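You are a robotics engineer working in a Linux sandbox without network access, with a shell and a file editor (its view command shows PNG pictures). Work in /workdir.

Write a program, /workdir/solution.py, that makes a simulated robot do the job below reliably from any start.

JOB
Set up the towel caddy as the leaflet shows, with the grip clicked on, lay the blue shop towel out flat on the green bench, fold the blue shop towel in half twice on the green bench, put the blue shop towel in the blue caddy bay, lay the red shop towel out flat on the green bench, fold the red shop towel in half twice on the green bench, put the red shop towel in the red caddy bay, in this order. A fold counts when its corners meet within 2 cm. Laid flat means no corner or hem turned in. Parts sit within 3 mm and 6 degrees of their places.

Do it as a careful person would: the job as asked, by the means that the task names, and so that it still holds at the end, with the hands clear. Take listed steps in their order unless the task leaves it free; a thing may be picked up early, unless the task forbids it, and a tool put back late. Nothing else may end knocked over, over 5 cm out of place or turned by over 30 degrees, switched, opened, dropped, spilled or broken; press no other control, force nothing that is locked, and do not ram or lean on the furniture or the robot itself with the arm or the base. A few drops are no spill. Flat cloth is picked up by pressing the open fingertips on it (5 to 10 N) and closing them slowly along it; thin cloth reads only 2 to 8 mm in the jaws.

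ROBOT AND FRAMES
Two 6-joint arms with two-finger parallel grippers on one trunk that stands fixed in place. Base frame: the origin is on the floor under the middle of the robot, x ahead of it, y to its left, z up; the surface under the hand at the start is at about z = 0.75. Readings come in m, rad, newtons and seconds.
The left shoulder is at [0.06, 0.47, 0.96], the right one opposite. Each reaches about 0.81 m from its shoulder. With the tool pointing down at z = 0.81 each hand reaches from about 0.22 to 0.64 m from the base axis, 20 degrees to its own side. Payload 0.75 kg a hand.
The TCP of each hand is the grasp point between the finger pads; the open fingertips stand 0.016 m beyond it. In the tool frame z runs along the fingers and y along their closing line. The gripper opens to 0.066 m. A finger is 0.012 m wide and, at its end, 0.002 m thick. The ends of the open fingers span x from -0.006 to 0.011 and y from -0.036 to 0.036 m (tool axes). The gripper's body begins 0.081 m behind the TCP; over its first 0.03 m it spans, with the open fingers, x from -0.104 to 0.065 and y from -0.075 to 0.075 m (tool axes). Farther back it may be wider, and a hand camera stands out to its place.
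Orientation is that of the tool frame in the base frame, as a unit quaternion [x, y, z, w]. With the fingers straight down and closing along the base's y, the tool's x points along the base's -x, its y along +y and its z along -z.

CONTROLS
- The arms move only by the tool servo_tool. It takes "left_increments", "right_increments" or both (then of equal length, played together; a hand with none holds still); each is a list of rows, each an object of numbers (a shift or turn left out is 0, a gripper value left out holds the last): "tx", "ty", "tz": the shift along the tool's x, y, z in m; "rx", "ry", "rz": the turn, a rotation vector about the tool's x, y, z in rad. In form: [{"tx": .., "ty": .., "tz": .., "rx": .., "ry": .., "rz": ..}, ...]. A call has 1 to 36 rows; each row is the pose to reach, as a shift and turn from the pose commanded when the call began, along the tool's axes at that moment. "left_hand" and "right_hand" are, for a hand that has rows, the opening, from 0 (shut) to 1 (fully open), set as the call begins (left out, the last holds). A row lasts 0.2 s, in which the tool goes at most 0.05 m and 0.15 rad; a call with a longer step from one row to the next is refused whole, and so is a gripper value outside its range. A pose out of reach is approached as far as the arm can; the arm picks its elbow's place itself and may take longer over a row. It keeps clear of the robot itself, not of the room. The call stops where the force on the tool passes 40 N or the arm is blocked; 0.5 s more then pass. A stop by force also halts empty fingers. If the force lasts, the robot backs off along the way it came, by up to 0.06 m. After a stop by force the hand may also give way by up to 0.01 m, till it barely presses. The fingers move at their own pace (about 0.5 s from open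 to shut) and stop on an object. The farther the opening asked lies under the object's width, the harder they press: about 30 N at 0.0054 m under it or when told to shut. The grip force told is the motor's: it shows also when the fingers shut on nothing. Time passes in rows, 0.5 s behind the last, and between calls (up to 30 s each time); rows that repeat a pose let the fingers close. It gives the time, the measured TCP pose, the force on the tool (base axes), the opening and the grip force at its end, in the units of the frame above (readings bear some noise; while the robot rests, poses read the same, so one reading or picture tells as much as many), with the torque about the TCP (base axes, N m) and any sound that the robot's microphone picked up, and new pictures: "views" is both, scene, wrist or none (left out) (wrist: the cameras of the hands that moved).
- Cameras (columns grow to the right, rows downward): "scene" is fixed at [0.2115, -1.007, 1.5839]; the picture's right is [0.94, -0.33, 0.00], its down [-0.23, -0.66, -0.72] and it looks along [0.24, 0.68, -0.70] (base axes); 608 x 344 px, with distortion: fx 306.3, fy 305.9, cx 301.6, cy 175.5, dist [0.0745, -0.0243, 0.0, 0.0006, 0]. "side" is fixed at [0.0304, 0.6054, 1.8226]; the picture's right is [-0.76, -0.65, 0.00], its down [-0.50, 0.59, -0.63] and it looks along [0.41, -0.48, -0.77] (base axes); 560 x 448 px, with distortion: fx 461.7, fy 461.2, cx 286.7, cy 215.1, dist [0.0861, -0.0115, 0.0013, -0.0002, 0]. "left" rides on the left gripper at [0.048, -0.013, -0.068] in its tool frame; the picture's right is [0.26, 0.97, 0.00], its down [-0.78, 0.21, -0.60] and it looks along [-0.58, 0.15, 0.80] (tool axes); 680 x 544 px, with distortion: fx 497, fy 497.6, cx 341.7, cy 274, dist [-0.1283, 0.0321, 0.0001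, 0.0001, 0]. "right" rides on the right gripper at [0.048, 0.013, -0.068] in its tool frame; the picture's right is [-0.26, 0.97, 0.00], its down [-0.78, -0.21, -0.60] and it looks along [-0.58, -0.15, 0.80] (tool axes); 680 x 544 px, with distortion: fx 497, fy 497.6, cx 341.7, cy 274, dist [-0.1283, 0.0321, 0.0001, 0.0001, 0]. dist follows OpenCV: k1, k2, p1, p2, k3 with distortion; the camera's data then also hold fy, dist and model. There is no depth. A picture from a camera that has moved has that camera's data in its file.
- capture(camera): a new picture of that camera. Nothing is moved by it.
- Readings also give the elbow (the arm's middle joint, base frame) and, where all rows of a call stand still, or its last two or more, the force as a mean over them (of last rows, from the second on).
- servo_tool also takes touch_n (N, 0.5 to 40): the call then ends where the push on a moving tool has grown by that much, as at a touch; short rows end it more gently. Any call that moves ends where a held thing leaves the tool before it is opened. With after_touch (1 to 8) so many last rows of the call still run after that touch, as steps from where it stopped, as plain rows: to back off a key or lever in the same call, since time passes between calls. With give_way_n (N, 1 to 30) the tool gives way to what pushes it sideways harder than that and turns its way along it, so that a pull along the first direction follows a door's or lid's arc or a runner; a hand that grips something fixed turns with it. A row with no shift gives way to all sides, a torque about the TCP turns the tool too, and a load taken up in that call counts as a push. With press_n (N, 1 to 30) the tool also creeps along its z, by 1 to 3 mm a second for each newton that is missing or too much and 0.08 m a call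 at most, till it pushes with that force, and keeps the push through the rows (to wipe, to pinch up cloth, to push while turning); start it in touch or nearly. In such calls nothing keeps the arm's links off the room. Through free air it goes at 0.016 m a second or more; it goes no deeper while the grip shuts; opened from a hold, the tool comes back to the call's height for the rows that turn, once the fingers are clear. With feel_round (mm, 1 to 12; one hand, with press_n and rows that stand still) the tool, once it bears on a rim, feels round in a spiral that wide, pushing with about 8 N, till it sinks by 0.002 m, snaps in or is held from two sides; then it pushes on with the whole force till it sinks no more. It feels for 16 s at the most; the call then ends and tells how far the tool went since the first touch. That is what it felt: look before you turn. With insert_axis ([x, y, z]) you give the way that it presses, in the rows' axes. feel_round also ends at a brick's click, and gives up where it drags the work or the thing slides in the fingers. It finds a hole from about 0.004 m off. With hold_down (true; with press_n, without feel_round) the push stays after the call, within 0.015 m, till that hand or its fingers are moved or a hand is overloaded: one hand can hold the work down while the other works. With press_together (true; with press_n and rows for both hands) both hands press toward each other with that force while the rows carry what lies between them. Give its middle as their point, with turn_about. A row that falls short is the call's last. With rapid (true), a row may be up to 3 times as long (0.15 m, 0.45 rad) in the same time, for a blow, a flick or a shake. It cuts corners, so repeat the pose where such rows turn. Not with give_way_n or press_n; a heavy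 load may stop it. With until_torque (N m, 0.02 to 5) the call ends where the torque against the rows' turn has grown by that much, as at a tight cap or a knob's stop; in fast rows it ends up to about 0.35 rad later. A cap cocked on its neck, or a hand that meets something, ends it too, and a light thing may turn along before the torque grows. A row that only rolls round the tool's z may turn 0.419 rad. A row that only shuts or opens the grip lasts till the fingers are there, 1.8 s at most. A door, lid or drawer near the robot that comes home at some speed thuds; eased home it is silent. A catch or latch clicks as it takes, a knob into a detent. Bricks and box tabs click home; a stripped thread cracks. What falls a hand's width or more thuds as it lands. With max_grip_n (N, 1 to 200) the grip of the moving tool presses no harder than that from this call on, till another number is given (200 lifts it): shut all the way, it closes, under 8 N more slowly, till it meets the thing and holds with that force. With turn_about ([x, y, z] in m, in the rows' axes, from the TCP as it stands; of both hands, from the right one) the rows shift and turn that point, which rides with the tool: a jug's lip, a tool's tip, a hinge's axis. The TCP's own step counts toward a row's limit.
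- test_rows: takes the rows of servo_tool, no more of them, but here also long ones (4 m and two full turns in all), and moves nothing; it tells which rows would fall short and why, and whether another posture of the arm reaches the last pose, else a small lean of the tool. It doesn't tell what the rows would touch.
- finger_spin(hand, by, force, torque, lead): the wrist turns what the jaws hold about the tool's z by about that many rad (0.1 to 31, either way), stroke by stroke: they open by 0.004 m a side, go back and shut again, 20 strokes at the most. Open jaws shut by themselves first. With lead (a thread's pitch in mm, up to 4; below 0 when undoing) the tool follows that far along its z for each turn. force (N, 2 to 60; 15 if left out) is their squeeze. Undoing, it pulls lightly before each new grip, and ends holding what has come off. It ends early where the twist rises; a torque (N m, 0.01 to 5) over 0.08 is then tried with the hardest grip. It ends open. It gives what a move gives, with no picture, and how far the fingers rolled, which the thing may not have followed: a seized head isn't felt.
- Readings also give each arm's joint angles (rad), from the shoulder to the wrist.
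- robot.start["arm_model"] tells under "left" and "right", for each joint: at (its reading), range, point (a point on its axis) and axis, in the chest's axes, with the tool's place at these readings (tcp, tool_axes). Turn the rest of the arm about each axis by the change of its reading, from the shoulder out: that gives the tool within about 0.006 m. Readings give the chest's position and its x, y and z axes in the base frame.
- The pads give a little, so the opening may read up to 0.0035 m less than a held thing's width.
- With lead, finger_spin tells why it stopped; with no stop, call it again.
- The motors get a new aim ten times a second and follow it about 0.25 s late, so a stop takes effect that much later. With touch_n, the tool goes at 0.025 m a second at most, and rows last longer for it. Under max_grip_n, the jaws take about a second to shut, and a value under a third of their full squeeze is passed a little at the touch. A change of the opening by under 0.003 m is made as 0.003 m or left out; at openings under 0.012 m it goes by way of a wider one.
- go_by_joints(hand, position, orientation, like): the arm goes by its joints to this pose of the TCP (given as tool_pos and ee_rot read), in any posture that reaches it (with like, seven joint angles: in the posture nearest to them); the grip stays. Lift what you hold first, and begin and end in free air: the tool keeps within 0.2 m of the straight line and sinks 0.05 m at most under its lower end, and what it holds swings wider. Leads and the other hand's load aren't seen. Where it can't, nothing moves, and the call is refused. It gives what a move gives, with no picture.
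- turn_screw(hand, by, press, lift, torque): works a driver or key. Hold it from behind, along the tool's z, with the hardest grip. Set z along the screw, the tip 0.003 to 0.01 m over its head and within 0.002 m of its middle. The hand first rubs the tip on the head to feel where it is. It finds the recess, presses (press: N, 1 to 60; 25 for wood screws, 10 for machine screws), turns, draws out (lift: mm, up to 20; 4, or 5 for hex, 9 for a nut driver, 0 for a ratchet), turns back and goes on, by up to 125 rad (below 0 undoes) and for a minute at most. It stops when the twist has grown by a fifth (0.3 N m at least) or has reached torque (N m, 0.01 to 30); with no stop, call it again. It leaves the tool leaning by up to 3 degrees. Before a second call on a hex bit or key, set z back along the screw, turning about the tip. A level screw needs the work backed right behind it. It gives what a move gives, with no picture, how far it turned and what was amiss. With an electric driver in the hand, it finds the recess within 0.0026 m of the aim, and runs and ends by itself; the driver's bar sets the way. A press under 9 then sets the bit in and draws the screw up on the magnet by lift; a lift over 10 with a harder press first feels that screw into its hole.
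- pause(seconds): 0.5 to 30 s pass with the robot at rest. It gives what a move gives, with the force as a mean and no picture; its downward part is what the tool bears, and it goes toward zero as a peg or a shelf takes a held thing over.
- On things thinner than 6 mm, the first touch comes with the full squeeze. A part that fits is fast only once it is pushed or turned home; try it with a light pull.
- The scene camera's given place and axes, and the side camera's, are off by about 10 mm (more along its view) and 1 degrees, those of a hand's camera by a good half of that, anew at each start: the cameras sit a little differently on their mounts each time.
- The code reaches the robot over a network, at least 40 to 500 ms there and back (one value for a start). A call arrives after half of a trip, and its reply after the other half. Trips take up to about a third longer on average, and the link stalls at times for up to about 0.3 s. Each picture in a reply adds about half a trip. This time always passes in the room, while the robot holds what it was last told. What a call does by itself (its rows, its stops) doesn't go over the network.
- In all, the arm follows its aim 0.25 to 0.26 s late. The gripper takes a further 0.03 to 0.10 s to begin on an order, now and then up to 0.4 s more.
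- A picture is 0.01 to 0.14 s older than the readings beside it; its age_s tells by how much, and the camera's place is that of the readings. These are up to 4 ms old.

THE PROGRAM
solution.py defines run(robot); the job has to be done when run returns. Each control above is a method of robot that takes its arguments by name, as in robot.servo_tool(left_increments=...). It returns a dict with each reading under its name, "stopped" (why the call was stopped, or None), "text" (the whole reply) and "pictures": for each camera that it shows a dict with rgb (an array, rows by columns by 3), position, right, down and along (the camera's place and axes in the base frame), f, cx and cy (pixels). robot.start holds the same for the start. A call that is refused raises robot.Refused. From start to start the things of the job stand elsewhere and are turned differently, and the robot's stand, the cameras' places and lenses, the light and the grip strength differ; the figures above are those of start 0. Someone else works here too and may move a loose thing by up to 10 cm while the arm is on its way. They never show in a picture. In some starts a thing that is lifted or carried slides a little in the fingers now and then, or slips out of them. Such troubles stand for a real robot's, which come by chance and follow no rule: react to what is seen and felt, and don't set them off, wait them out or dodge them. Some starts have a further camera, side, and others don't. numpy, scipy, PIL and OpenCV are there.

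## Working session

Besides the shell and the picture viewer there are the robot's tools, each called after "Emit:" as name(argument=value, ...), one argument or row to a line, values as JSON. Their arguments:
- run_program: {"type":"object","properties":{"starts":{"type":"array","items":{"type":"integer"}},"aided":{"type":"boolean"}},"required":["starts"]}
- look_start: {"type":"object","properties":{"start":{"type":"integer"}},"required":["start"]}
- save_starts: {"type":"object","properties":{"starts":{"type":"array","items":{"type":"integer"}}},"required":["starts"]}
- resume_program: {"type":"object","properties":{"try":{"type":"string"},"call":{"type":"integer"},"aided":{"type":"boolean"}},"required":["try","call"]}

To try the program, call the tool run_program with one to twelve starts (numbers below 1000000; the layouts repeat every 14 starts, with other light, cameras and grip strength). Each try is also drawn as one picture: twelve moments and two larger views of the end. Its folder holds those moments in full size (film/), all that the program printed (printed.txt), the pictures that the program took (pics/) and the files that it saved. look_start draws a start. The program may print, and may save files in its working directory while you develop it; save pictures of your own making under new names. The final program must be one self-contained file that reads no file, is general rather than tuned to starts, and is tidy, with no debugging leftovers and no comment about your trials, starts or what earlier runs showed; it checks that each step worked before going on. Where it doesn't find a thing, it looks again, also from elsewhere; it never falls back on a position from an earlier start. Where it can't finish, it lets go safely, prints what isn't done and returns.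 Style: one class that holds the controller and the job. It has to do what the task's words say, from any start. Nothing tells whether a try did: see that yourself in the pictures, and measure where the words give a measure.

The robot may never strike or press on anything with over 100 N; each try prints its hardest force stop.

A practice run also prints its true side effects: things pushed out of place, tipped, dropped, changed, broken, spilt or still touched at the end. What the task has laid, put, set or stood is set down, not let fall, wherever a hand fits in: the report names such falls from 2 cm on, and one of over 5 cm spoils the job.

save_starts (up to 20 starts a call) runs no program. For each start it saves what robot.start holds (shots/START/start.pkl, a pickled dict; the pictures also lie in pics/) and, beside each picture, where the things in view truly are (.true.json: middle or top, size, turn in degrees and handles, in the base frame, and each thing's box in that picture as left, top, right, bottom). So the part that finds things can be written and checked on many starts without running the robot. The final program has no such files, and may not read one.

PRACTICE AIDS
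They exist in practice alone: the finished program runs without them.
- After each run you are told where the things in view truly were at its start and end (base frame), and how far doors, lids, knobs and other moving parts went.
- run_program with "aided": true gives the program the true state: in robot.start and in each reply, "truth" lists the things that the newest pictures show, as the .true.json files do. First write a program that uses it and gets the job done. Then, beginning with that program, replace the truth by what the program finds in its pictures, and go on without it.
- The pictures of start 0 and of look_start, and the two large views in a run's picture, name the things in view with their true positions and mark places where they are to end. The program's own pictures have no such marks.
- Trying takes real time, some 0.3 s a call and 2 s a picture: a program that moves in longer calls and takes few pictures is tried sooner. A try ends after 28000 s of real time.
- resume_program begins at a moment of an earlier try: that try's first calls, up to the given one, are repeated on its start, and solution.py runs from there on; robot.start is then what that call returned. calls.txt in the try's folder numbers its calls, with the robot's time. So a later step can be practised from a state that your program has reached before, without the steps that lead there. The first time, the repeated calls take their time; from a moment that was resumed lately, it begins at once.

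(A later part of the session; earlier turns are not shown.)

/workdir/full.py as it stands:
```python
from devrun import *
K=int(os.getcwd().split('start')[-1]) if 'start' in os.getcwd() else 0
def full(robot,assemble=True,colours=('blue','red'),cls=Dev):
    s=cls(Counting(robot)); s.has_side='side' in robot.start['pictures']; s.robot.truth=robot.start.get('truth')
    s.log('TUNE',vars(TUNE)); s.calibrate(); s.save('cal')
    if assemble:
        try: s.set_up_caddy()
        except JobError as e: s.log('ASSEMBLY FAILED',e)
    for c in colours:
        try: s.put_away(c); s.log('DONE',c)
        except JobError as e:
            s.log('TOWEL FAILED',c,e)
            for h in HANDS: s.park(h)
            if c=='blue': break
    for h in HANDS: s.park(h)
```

View /workdir/v/a.png

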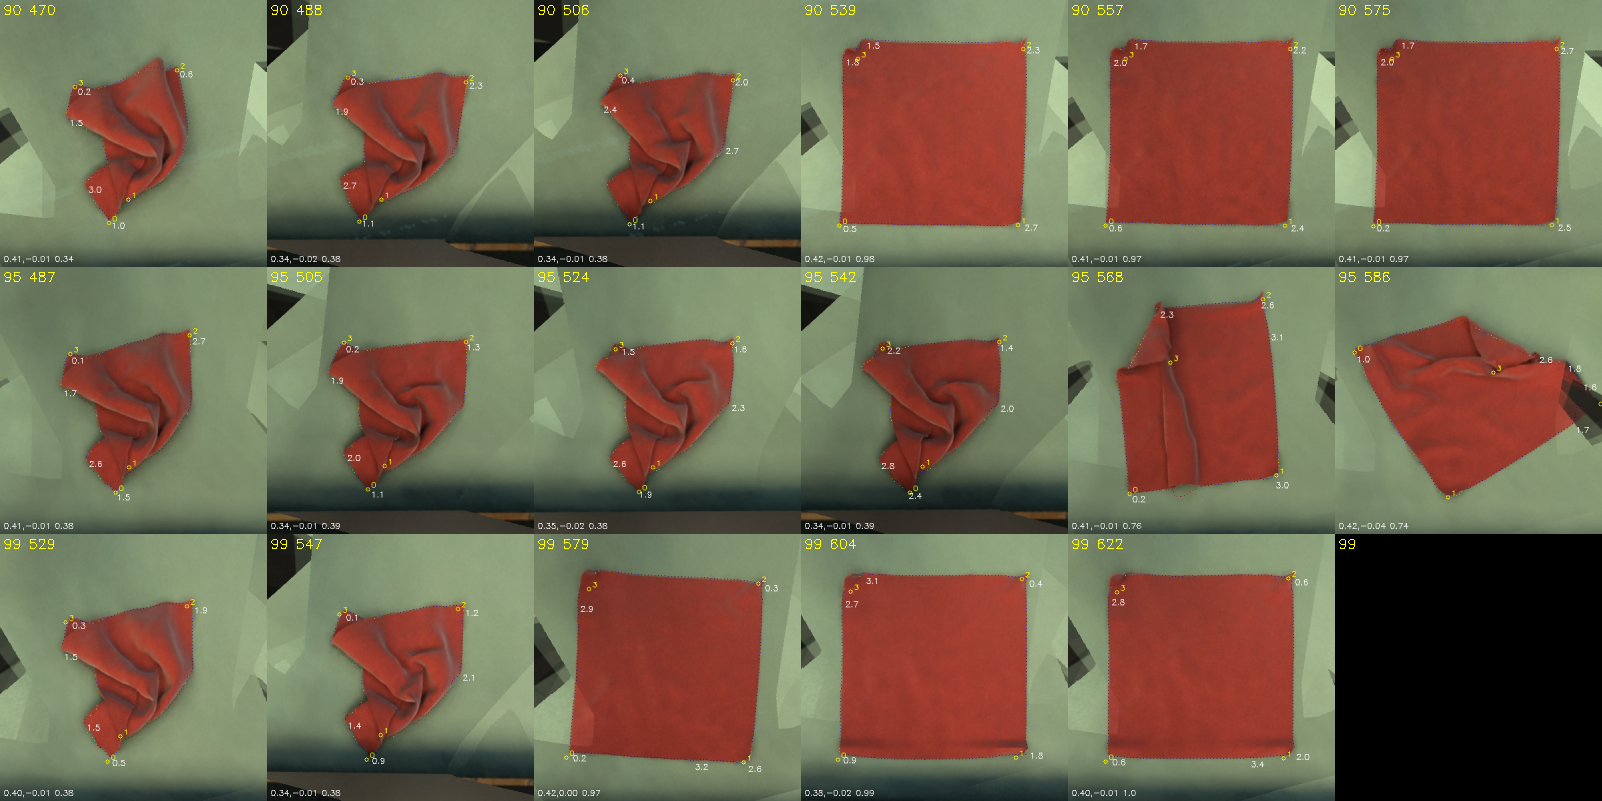

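```bash
cd /workdir && cat src/p4_calib.py | sed -n 40,115p; for s in 90 91 92 97 98 99; do echo == $s; grep -B2 -A1 -E "40 N|60 N|force" runs/062_start$s/log.txt | grep -v TUNE | cut -c1-200 | head -14; done
```

```text
    def solve_calibration(self, sights, finger_sights):
        """Joint offsets, camera mounts, shoulder poses and the caddy's place that explain the fits.

        Returns each sight's misfit in standard deviations.
        """
        def whitener(fit, floor):
            covariance = 0.15 * np.linalg.inv(fit.information + np.eye(6)) + np.diag(np.repeat(floor, 3) ** 2)
            return np.linalg.cholesky(np.linalg.inv(covariance)).T

        def misfits(x):
            for arm, own in zip(self.arms.values(), (x[:17], x[17:34])):
                tilt = turn([own[15], own[16], 0])
                arm.offset, arm.mount, arm.lost = own[:6], nudge(arm.read_mount, own[6:12]), True
                arm.base = (own[12:15] + arm.points[1] - tilt @ arm.points[1], tilt)
            self.caddy = (at(guess[0][:2] + x[34:36], 0), turn([0, 0, bearing(guess[1][:, 0]) + x[36]]))
            rows = []
            for fit, weight in zip(sights + finger_sights, weights):
                arm = self.arms[fit.view.hand]
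                camera = arm.mount
                if len(rows) < len(sights):
                    tool = self.forward(fit.view.hand, fit.view.motors + arm.offset)[0]
                    camera = compose(invert(self.caddy), compose(tool, camera))
                rows.append(weight @ gap(fit.camera, camera))
            return np.r_[np.concatenate(rows), x / spread]

        guess = sights[0].pose
        weights = [whitener(fit, (0.0003, 0.001)) for fit in sights]
        weights += [whitener(fit, (0.0002, 0.002)) for fit in finger_sights]
        spread = np.r_[np.tile(CALIBRATION_SPREAD, 2), 0.05, 0.05, 0.2]
        x = least_squares(misfits, np.zeros(37), x_scale=spread, max_nfev=6).x
        x = least_squares(misfits, x, x_scale=spread, loss="soft_l1", f_scale=3, max_nfev=8).x
        return np.sqrt((misfits(x)[:6 * len(sights)].reshape(-1, 6) ** 2).mean(1))

    def find_caddy(self):
        """Looks over the bench from high up till the caddy shows."""
        for x, y, yaw in ((0.30, -0.38, 0), (0.32, -0.25, -30), (0.36, -0.42, 40), (0.30, -0.15, 30)):
            self.jump("right", (np.array([x, y, 1.08]), hand_down(np.radians(yaw), np.radians(-25))))
            view = self.look("right")
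            sight = self.sight_caddy(view, self.search_caddy(view))
            if sight and sight.support > 180:
                return sight
        raise JobError("the caddy is not to be seen")

    def update(self, view):
        """The view with its poses brought up to the present calibration."""
        arm = self.arms[view.hand]
        view.tool = self.forward(view.hand, view.motors + arm.offset)[0]
        view.camera = compose(view.tool, arm.mount)
        return view

    def calibrate(self):
        """Learns where hands and cameras truly are, from many views of the caddy."""
        self.park("left")
        for _ in range(3):
            sights, fingers = [self.find_caddy()], []
            views, self.caddy = [sights[0].view], sights[0].pose
            for hand, rows in CADDY_VIEWS.items():
                for row in rows:
                    if self.try_jump(hand, (at(self.caddy[0], 0) + row[:3], hand_down(*np.radians(row[3:])))):
                        views.append(self.look(hand))
                        sights += filter(None, [self.sight_caddy(views[-1], self.caddy)])
                        fingers += filter(None, [self.sight_fingers(views[-1])])
                        misfit = self.solve_calibration(sights, fingers)
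                        if misfit.max() > 5:
                            sights.pop(int(np.argmax(misfit)))
                            self.solve_calibration(sights, fingers)
                self.park(hand)
            sights = list(filter(None, [self.sight_caddy(self.update(view), self.caddy, 0) for view in views]))
            misfit = self.solve_calibration(sights, fingers)
            hands = [fit.view.hand for fit, miss in zip(sights, misfit) if miss < 3.5]
            self.log("calibration", len(views), [fit.support for fit in sights], len(fingers), misfit)
            if all(hands.count(hand) > 3 and any(fit.view.hand == hand for fit in fingers) for hand in HANDS) \
                    and len(hands) > 0.75 * len(views):
                return
        raise JobError("the hands could not be calibrated")

== 90
[33 52s] calibration 15 [302, 187, 183, 173, 156, 168, 194, 195, 230, 93, 180, 252, 72, 232, 165] 12 [1.0, 1.8, 1.3, 1.8, 1.3, 1.4, 1.5, 1.2, 0.93, 1.5, 0.361, 0.399, 1.4, 0.522, 0.578]
--
[187 269s] unmoved 2069 0.0 3468 0.0
[190 278s] pinched [[[-0.955, -2.5, 0.849], 0.0023, 0.55], [[-1.5, -0.551, 0.171], 0.0076, 0.3]]
[191] TEXT ['stopped in row 2 (right hand): the force on the tool passed its limit at 40 N (the readings are from after the stop); the commanded pose is now the measured one']
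[191 279s] MISS stopped in row 2 (right hand): the force on the tool passed its limit at 40 N (the readings are from after the stop); the commanded pose is now the measured one {'left': [1.0, -1.0, 1.
[203 295s] SEEN blue area 0.268 sides [56, 212, 110, 197] blur [7.2, 5.8, 3.9, 4.7] doubt [1.0, 1.3, 3.2, 3.3, 3.9] TRUE [[[303, 80, 1], [333, -19, 1], [422, -119, 2], [449, 61, 1]], 0.28, 0.789, 'max
--
[207 301s] unmoved 2213 0.0 3098 0.0
[208 301s] unmoved 2132 0.0 3408 0.0
[211] TEXT ['stopped in row 1 (right hand): the force on the tool passed its limit at 40 N (the readings are from after the stop); the commanded pose is now the measured one']
[212 306s] pinched [[[-0.232, -1.3, 1.2], 0.0023, 0.4], [[-1.0, 0.103, 0.526], 0.0019, 0.4]]
== 91
[33 55s] calibration 15 [295, 186, 207, 175, 165, 162, 190, 203, 235, 87, 185, 279, 230, 167] 13 [1.3, 1.4, 1.5, 0.968, 2.4, 1.3, 0.78, 1.5, 2.1, 0.772, 1.1, 1.2, 1.4, 0.828]
--
[144 216s] press 4 [-202.6, -0.5, 57.4] [4.7, 0.0, 18.6]
[145 218s] press 8 [-202.1, -0.5, 57.0] [1.0, -3.0, 31.4]
[147] TEXT ['stopped in row 1 (right hand): the force on the tool passed its limit at 40 N (the readings are from after the stop); the commanded pose is now the measured one']
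[152 226s] seated blue clip 1.0 [0.79, 79] [-0.099, -0.607, 0.229, 4.4, -3.1, -1.1]
== 92
[33 55s] calibration 15 [283, 180, 211, 181, 167, 159, 185, 207, 238, 82, 193, 273, 247, 176] 11 [1.4, 2.0, 1.5, 1.3, 1.4, 1.1, 1.2, 1.3, 7.0, 1.1, 1.3, 1.1, 1.2, 0.709]
--
[186 277s] unmoved 2392 0.0 2973 0.0
[187 277s] unmoved 2077 0.0 3507 0.0
[190] TEXT ['stopped in row 1 (right hand): the force on the tool passed its limit at 40 N (the readings are from after the stop); the commanded pose is now the measured one']
[191 283s] pinched [[[-1.6, -0.543, 0.722], 0.0018, 0.4], [[-0.178, -0.238, 0.673], 0.0018, 0.45]]
== 97
[33 56s] calibration 15 [277, 160, 187, 172, 171, 163, 189, 194, 238, 91, 141, 266, 91, 199, 158] 13 [1.2, 1.5, 0.882, 1.4, 1.5, 1.3, 1.0, 1.1, 0.861, 1.4, 1.7, 0.972, 1.3, 0.81, 1.4]
--
[138 203s] track True [-0.0535, 0.258, 0.0, 0.0, 0.0, 0.0452]
[141 210s] entered None 3.0 [9.4, -1.0, 27.6] 0.0489
[142] TEXT ['stopped in row 16 (right hand): the force on the tool passed its limit at 40 N (the readings are from after the stop); the commanded pose is now the measured one']
[142 214s] MISS stopped in row 16 (right hand): the force on the tool passed its limit at 40 N (the readings are from after the stop); the commanded pose is now the measured one {'right': [6.0, 1.0, 1
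[142 214s] entered stopped in row 16 (right hand): the force on the tool passed its limit at 40 N (the readings are from after the stop); the commanded pose is now the measured one 10.1 [-0.4, -0.4, 1
[146 217s] held 0.901 [-1.5, -0.00415, -0.767, -0.00483, 51.2, 0.0174]
--
[200 304s] unmoved 2368 0.0 2964 0.0
[201 304s] unmoved 2096 0.0 3484 0.0
[204] TEXT ['stopped in row 1 (right hand): the force on the tool passed its limit at 40 N (the readings are from after the stop); the commanded pose is now the measured one']
[205 310s] pinched [[[0.325, -0.981, -0.0488], 0.0021, 0.5], [[0.0764, -1.3, 0.557], 0.0018, 0.35]]
== 98
[33 56s] calibration 15 [301, 176, 194, 161, 147, 159, 195, 228, 227, 82, 181, 262, 246, 162] 11 [0.886, 0.608, 0.905, 1.3, 0.717, 1.2, 1.4, 1.5, 0.857, 1.8, 0.774, 1.1, 1.3, 0.475]
--
[185 292s] unmoved 2359 0.0 2997 0.0
[186 292s] unmoved 2119 0.0 3421 0.0
[189] TEXT ['stopped in row 1 (right hand): the force on the tool passed its limit at 40 N (the readings are from after the stop); the commanded pose is now the measured one']
[190 298s] pinched [[[0.781, -0.747, 0.996], 0.0017, 0.45], [[1.3, -1.7, 0.924], 0.0017, 0.45]]
== 99
[33 55s] calibration 15 [309, 172, 163, 185, 165, 154, 201, 218, 234, 116, 191, 272, 92, 254, 164] 12 [1.1, 0.972, 0.926, 1.3, 0.579, 1.5, 1.9, 1.0, 1.7, 0.661, 0.729, 0.917, 1.8, 0.962, 0.707]
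--
[155 231s] blue clip best [[-206.3, -3.2, 6.0], [-0.0, 0.0, -0.2]]
[158 234s] hover [0.54, 54, [[-202.9, -2.3, 6.0], [-0.0, 0.0, 0.3]]]
[160] TEXT ['stopped in row 5 (right hand): the force on the tool passed its limit at 60 N (the readings are from after the stop); the commanded pose is now the measured one']
[160 237s] MISS stopped in row 5 (right hand): the force on the tool passed its limit at 60 N (the readings are from after the stop); the commanded pose is now the measured one {'right': [2.0, 1.0, 12
[161 239s] shut 0.0488 [[-203.7, -2.4, 18.0], [-0.2, -0.4, -1.1]]
--
[188 281s] blue clip best [[-205.6, -3.3, 6.0], [-0.0, 0.0, -0.1]]
[191 284s] hover [0.36, 36, [[-202.1, -1.6, 6.0], [-0.0, 0.0, 0.1]]]
[193] TEXT ['stopped in row 5 (right hand): the force on the tool passed its limit at 51 N (the readings are from after the stop); the commanded pose is now the measured one']
[193 287s] MISS stopped in row 5 (right hand): the force on the tool passed its limit at 51 N (the readings are from after the stop); the commanded pose is now the measured one {'right': [2.0, -0.0, 1
[194 288s] shut 0.0488 [[-203.1, -3.5, 17.9], [0.1, -0.2, -0.1]]
```

```bash
cd /workdir && awk '/STATE red/{f=1} f' runs/062_start95/log.txt | grep -vE "taut|unmoved|saved" | cut -c1-210 | sed -n 8,24p; grep -B3 -A3 "left the tool" runs/062_start95/log.txt | cut -c1-260; for d in runs/062_*; do echo $(basename $d) $(awk '/STATE red/{f=1} f' $d/log.txt | grep -m1 pinched | cut -d' ' -f3-) $(awk '/STATE red/{f=1} f' $d/log.txt | grep -E "SEEN red area (0.9|1.0)" | head -3 | sed 's/.*TRUE \[\[//; s/\]\].*//' | awk -F'[][]' '{print "["$(NF)"]"}'); done
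```

```text
[493 811s] MISS None {'right': [-1.0, -2.0, -6.0]}
[496 814s] slide right 13 -9.3 0.0 -0.0
[505 829s] SEEN red area 0.385 sides [218, 126, 153, 184] blur [4.0, 7.4, 2.7, 0.7] doubt [0.2, 1.1, 1.3, 1.9, 2.0] TRUE [[[209, 35, 1], [244, 10, 1], [430, -112, 9], [429, 71, 1]], 0.39, 0.792, 'maxd', 266]
[505 829s] pairs [[-0.45, [0.429, 0.0722], [0.432, -0.109]], [1.3, [0.382, 0.0951], [0.432, -0.109]], [1.5, [0.429, 0.0722], [0.338, -0.108]]]
[513 842s] pinched [[[-1.2, -2.0, 0.457], 0.0, 0.2], [[1.4, 1.2, 2.3], 0.002, 0.55]]
[524 861s] SEEN red area 0.375 sides [199, 148, 132, 178] blur [6.0, 6.4, 1.9, 0.7] doubt [1.5, 1.6, 1.9, 2.3, 2.6] TRUE [[[210, 25, 2], [247, 4, 1], [433, -115, 12], [424, 60, 10]], 0.38, 0.791, 'maxd', 263]
[524 861s] STATE red None
[524 861s] pairs [[3.0, [0.43, 0.0553], [0.433, -0.112]], [4.4, [0.43, 0.0553], [0.438, -0.0677]], [4.5, [0.43, 0.0553], [0.346, -0.11]]]
[532 873s] MISS None {'right': [-1.0, -2.0, -5.0]}
[533 874s] slide right 13 -1.2 0.0 -0.0
[542 889s] SEEN red area 0.386 sides [207, 161, 121, 179] blur [5.7, 6.5, 0.8, 1.0] doubt [1.4, 2.0, 2.2, 2.4, 2.8] TRUE [[[203, 30, 4], [242, 11, 1], [429, -104, 11], [419, 71, 13]], 0.39, 0.791, 'maxd', 263]
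[542 889s] pairs [[1.6, [0.426, 0.0673], [0.43, -0.101]], [2.3, [0.395, 0.099], [0.43, -0.101]], [3.3, [0.426, 0.0673], [0.339, -0.102]]]
[550 904s] pinched [[[-2.5, -4.0, 1.4], 0.001, 0.2], [[0.0555, 2.9, 1.9], 0.0024, 0.65]]
[554 913s] MISS None {'left': [-3.0, -6.0, 3.0], 'right': [-5.0, 6.0, 3.0]}
[555 914s] hanging 81.7 [0.0009, 0.0024]
[557 920s] MISS None {'left': [-2.0, -5.0, 2.0], 'right': [-3.0, 4.0, 3.0]}
[568 938s] SEEN red area 0.769 sides [279, 218, 269, 160] blur [2.8, 3.6, 1.1, 0.5] doubt [0.2, 2.3, 2.6, 3.0, 3.1] TRUE [[[268, 95, 1], [296, -125, 14], [560, -105, 12], [465, 34, 35]], 0.76, 0.785, 'maxd', 35
[416 688s] saved blue_416 call 416 02:37:42
[418 690s] stage -0.00158 [-1.7, 1.5, 0.0] True
[421 694s] unmoved 4735 0.0 602 0.0
[427] TEXT ['stopped in row 1 (right hand): the held thing left the tool; the commanded pose is now the measured one']
[427 704s] MISS stopped in row 1 (right hand): the held thing left the tool; the commanded pose is now the measured one {'right': [1.0, 1.0, 1.0]}
[430 708s] swept [[[2.2, 0.311, 1.3], 0.0058]]
[431 708s] TRUE scooped [[221, -114, 4], [219, -113, 6], [216, -129, 16], [219, -122, 3]] 0.2 0.79 maxd 20
[433 711s] TRUE on rim [[223, -262, 1], [221, -262, 3], [220, -275, 6], [222, -270, 2]] 0.15 0.853 maxd 14
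062_start100 pinched [[[-2.8, -2.8, 0.167], 0.0019, 0.2], [[1.7, 1.5, 1.8], 0.0015, 0.6]] [554, 120, 1] [549, 116, 1] [549, 121, 1]
062_start89 pinched [[[-1.5, -2.1, 1.3], 0.0015, 0.2], [[2.0, 0.858, 2.0], 0.0021, 0.6]] [556, 113, 4] [556, 87, 4] [556, 94, 4]
062_start90 pinched [[[-4.2, -3.4, 0.745], 0.0019, 0.2], [[0.794, 1.3, 1.9], 0.0015, 0.7]] [526, 104, 11] [520, 98, 11] [520, 100, 11]
062_start91 pinched [[[-2.5, -3.3, -0.976], 0.0017, 0.2], [[1.0, 3.5, 1.9], 0.0017, 0.55]] [550, 124, 5] [542, 123, 5] [540, 125, 2]
062_start92 pinched [[[-2.5, -1.8, 0.107], 0.0018, 0.2], [[-0.297, 3.1, 2.0], 0.0014, 0.65]] [554, 120, 4] [527, 136, 4] [525, 140, 1]
062_start93
062_start94 pinched [[[-0.633, -0.343, -1.1], 0.0015, 0.2], [[1.2, -0.265, 1.7], 0.0048, 0.6]] [548, 111, 19] [549, 104, 19] [555, 116, 13]
062_start95 pinched [[[-1.2, -2.0, 0.457], 0.0, 0.2], [[1.4, 1.2, 2.3], 0.002, 0.55]]
062_start96 pinched [[[-1.9, -1.4, 0.309], 0.0013, 0.2], [[2.4, 1.6, 3.1], 0.002, 0.55]] [547, 118, 10] [545, 118, 10] [546, 123, 6]
062_start97 pinched [[[-1.0, -0.351, -0.713], 0.0018, 0.2], [[1.2, 2.1, 1.6], 0.0047, 0.55]] [550, 122, 5] [546, 106, 5] [544, 109, 3]
062_start98 pinched [[[-1.6, -1.0, 0.7], 0.0017, 0.2], [[0.909, 1.5, 1.9], 0.0014, 0.5]] [553, 122, 4] [556, 109, 3] [554, 112, 1]
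062_start99 pinched [[[-1.8, -1.8, 0.324], 0.0016, 0.2], [[0.48, 2.5, 1.8], 0.0016, 0.55]] [538, 119, 24] [496, 103, 24] [514, 113, 24]
```

```bash
cd /workdir; ls; ls src; wc -l src/*; cat solution.py; cat build.py; cat ed.py
```

```text
__pycache__
an.py
an2.py
an3.py
an4.py
an5.py
an6.py
an7.py
an8.py
base.py
build.py
cal.pkl
cal2.pkl
dev.py
devrun.py
dry.py
dry2.py
ed.py
exp1.py
exp2.py
exp3.py
exp4.py
exp5.py
fits.pkl
full.py
job.py
lf.sh
lg.sh
mont.py
p7_old.txt
p7_old2.txt
pairs.pkl
pics
pri.pkl
rm.py
runs
seen.pkl
sh.py
shots
so.py
solution.py
src
src_061
ss.py
start0
sv.py
sw.py
t1.py
t10.py
t11.py
t12.py
t13.py
t14.py
t15.py
t16.py
t17.py
t18.py
t19.py
t2.py
t20.py
t21.py
t22.py
t23.py
t24.py
t25.py
t26.py
t27.py
t28.py
t29.py
t3.py
t30.py
t31.py
t32.py
t33.py
t34.py
t35.py
t36.py
t37.py
t38.py
t4.py
t5.py
t6.py
t7.py
t8.py
t9.py
v
vis.py
p0_head.py
p1_init.py
p2_motion.py
p3_vision.py
p4_calib.py
p5_caddy.py
p6_towel_vision.py
p7_towel.py
  187 src/p0_head.py
   82 src/p1_init.py
  184 src/p2_motion.py
  199 src/p3_vision.py
  115 src/p4_calib.py
  306 src/p5_caddy.py
  130 src/p6_towel_vision.py
  560 src/p7_towel.py
 1763 total
import sys; sys.path.insert(0,'/workdir')
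from full import *
@guarded
def run(robot):
    i=K%12
    s=Dev(Counting(robot)); s.has_side='side' in robot.start['pictures']; s.robot.truth=robot.start.get('truth')
    vars(TUNE).update(passes=2,steps=12,over=(.003,.007)[i%2])
    s.log('TUNE',vars(TUNE)); s.calibrate(); s.save('cal')
    try: s.set_up_caddy()
    except JobError as e: s.log('ASSEMBLY FAILED',e)
    for c in ('blue','red'):
        try: s.put_away(c); s.log('DONE',c)
        except JobError as e:
            s.log('TOWEL FAILED',c,e)
            if c=='blue':
                b=s.find_towel('blue'); s.slide_towel(b,b.centre,at((.62,-.15),0),0.0)
    for h in HANDS: s.park(h)
import glob,sys
src=''.join(open(f).read() for f in sorted(glob.glob('/workdir/src/p*.py')))
open('/workdir/job.py','w').write(src)
if len(sys.argv)>1: open('/workdir/solution.py','w').write(src)
def sub(f,old,new):
    f='/workdir/src/'+f+'.py'; s=open(f).read(); assert s.count(old)==1,(s.count(old),old); open(f,'w').write(s.replace(old,new))
def method(f,name,new):
    import re
    f='/workdir/src/'+f+'.py'; s=open(f).read()
    m=re.search(r'(    @staticmethod\n)?    def '+name+r'\(.*?(?=\n    def |\n    @static|\n    # ---|\n\ndef |\Z)',s,re.S); assert m,name
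    open(f,'w').write(s[:m.start()]+new.strip('\n')+'\n'+s[m.end():] if new else s[:m.start()]+s[m.end()+1:])
```

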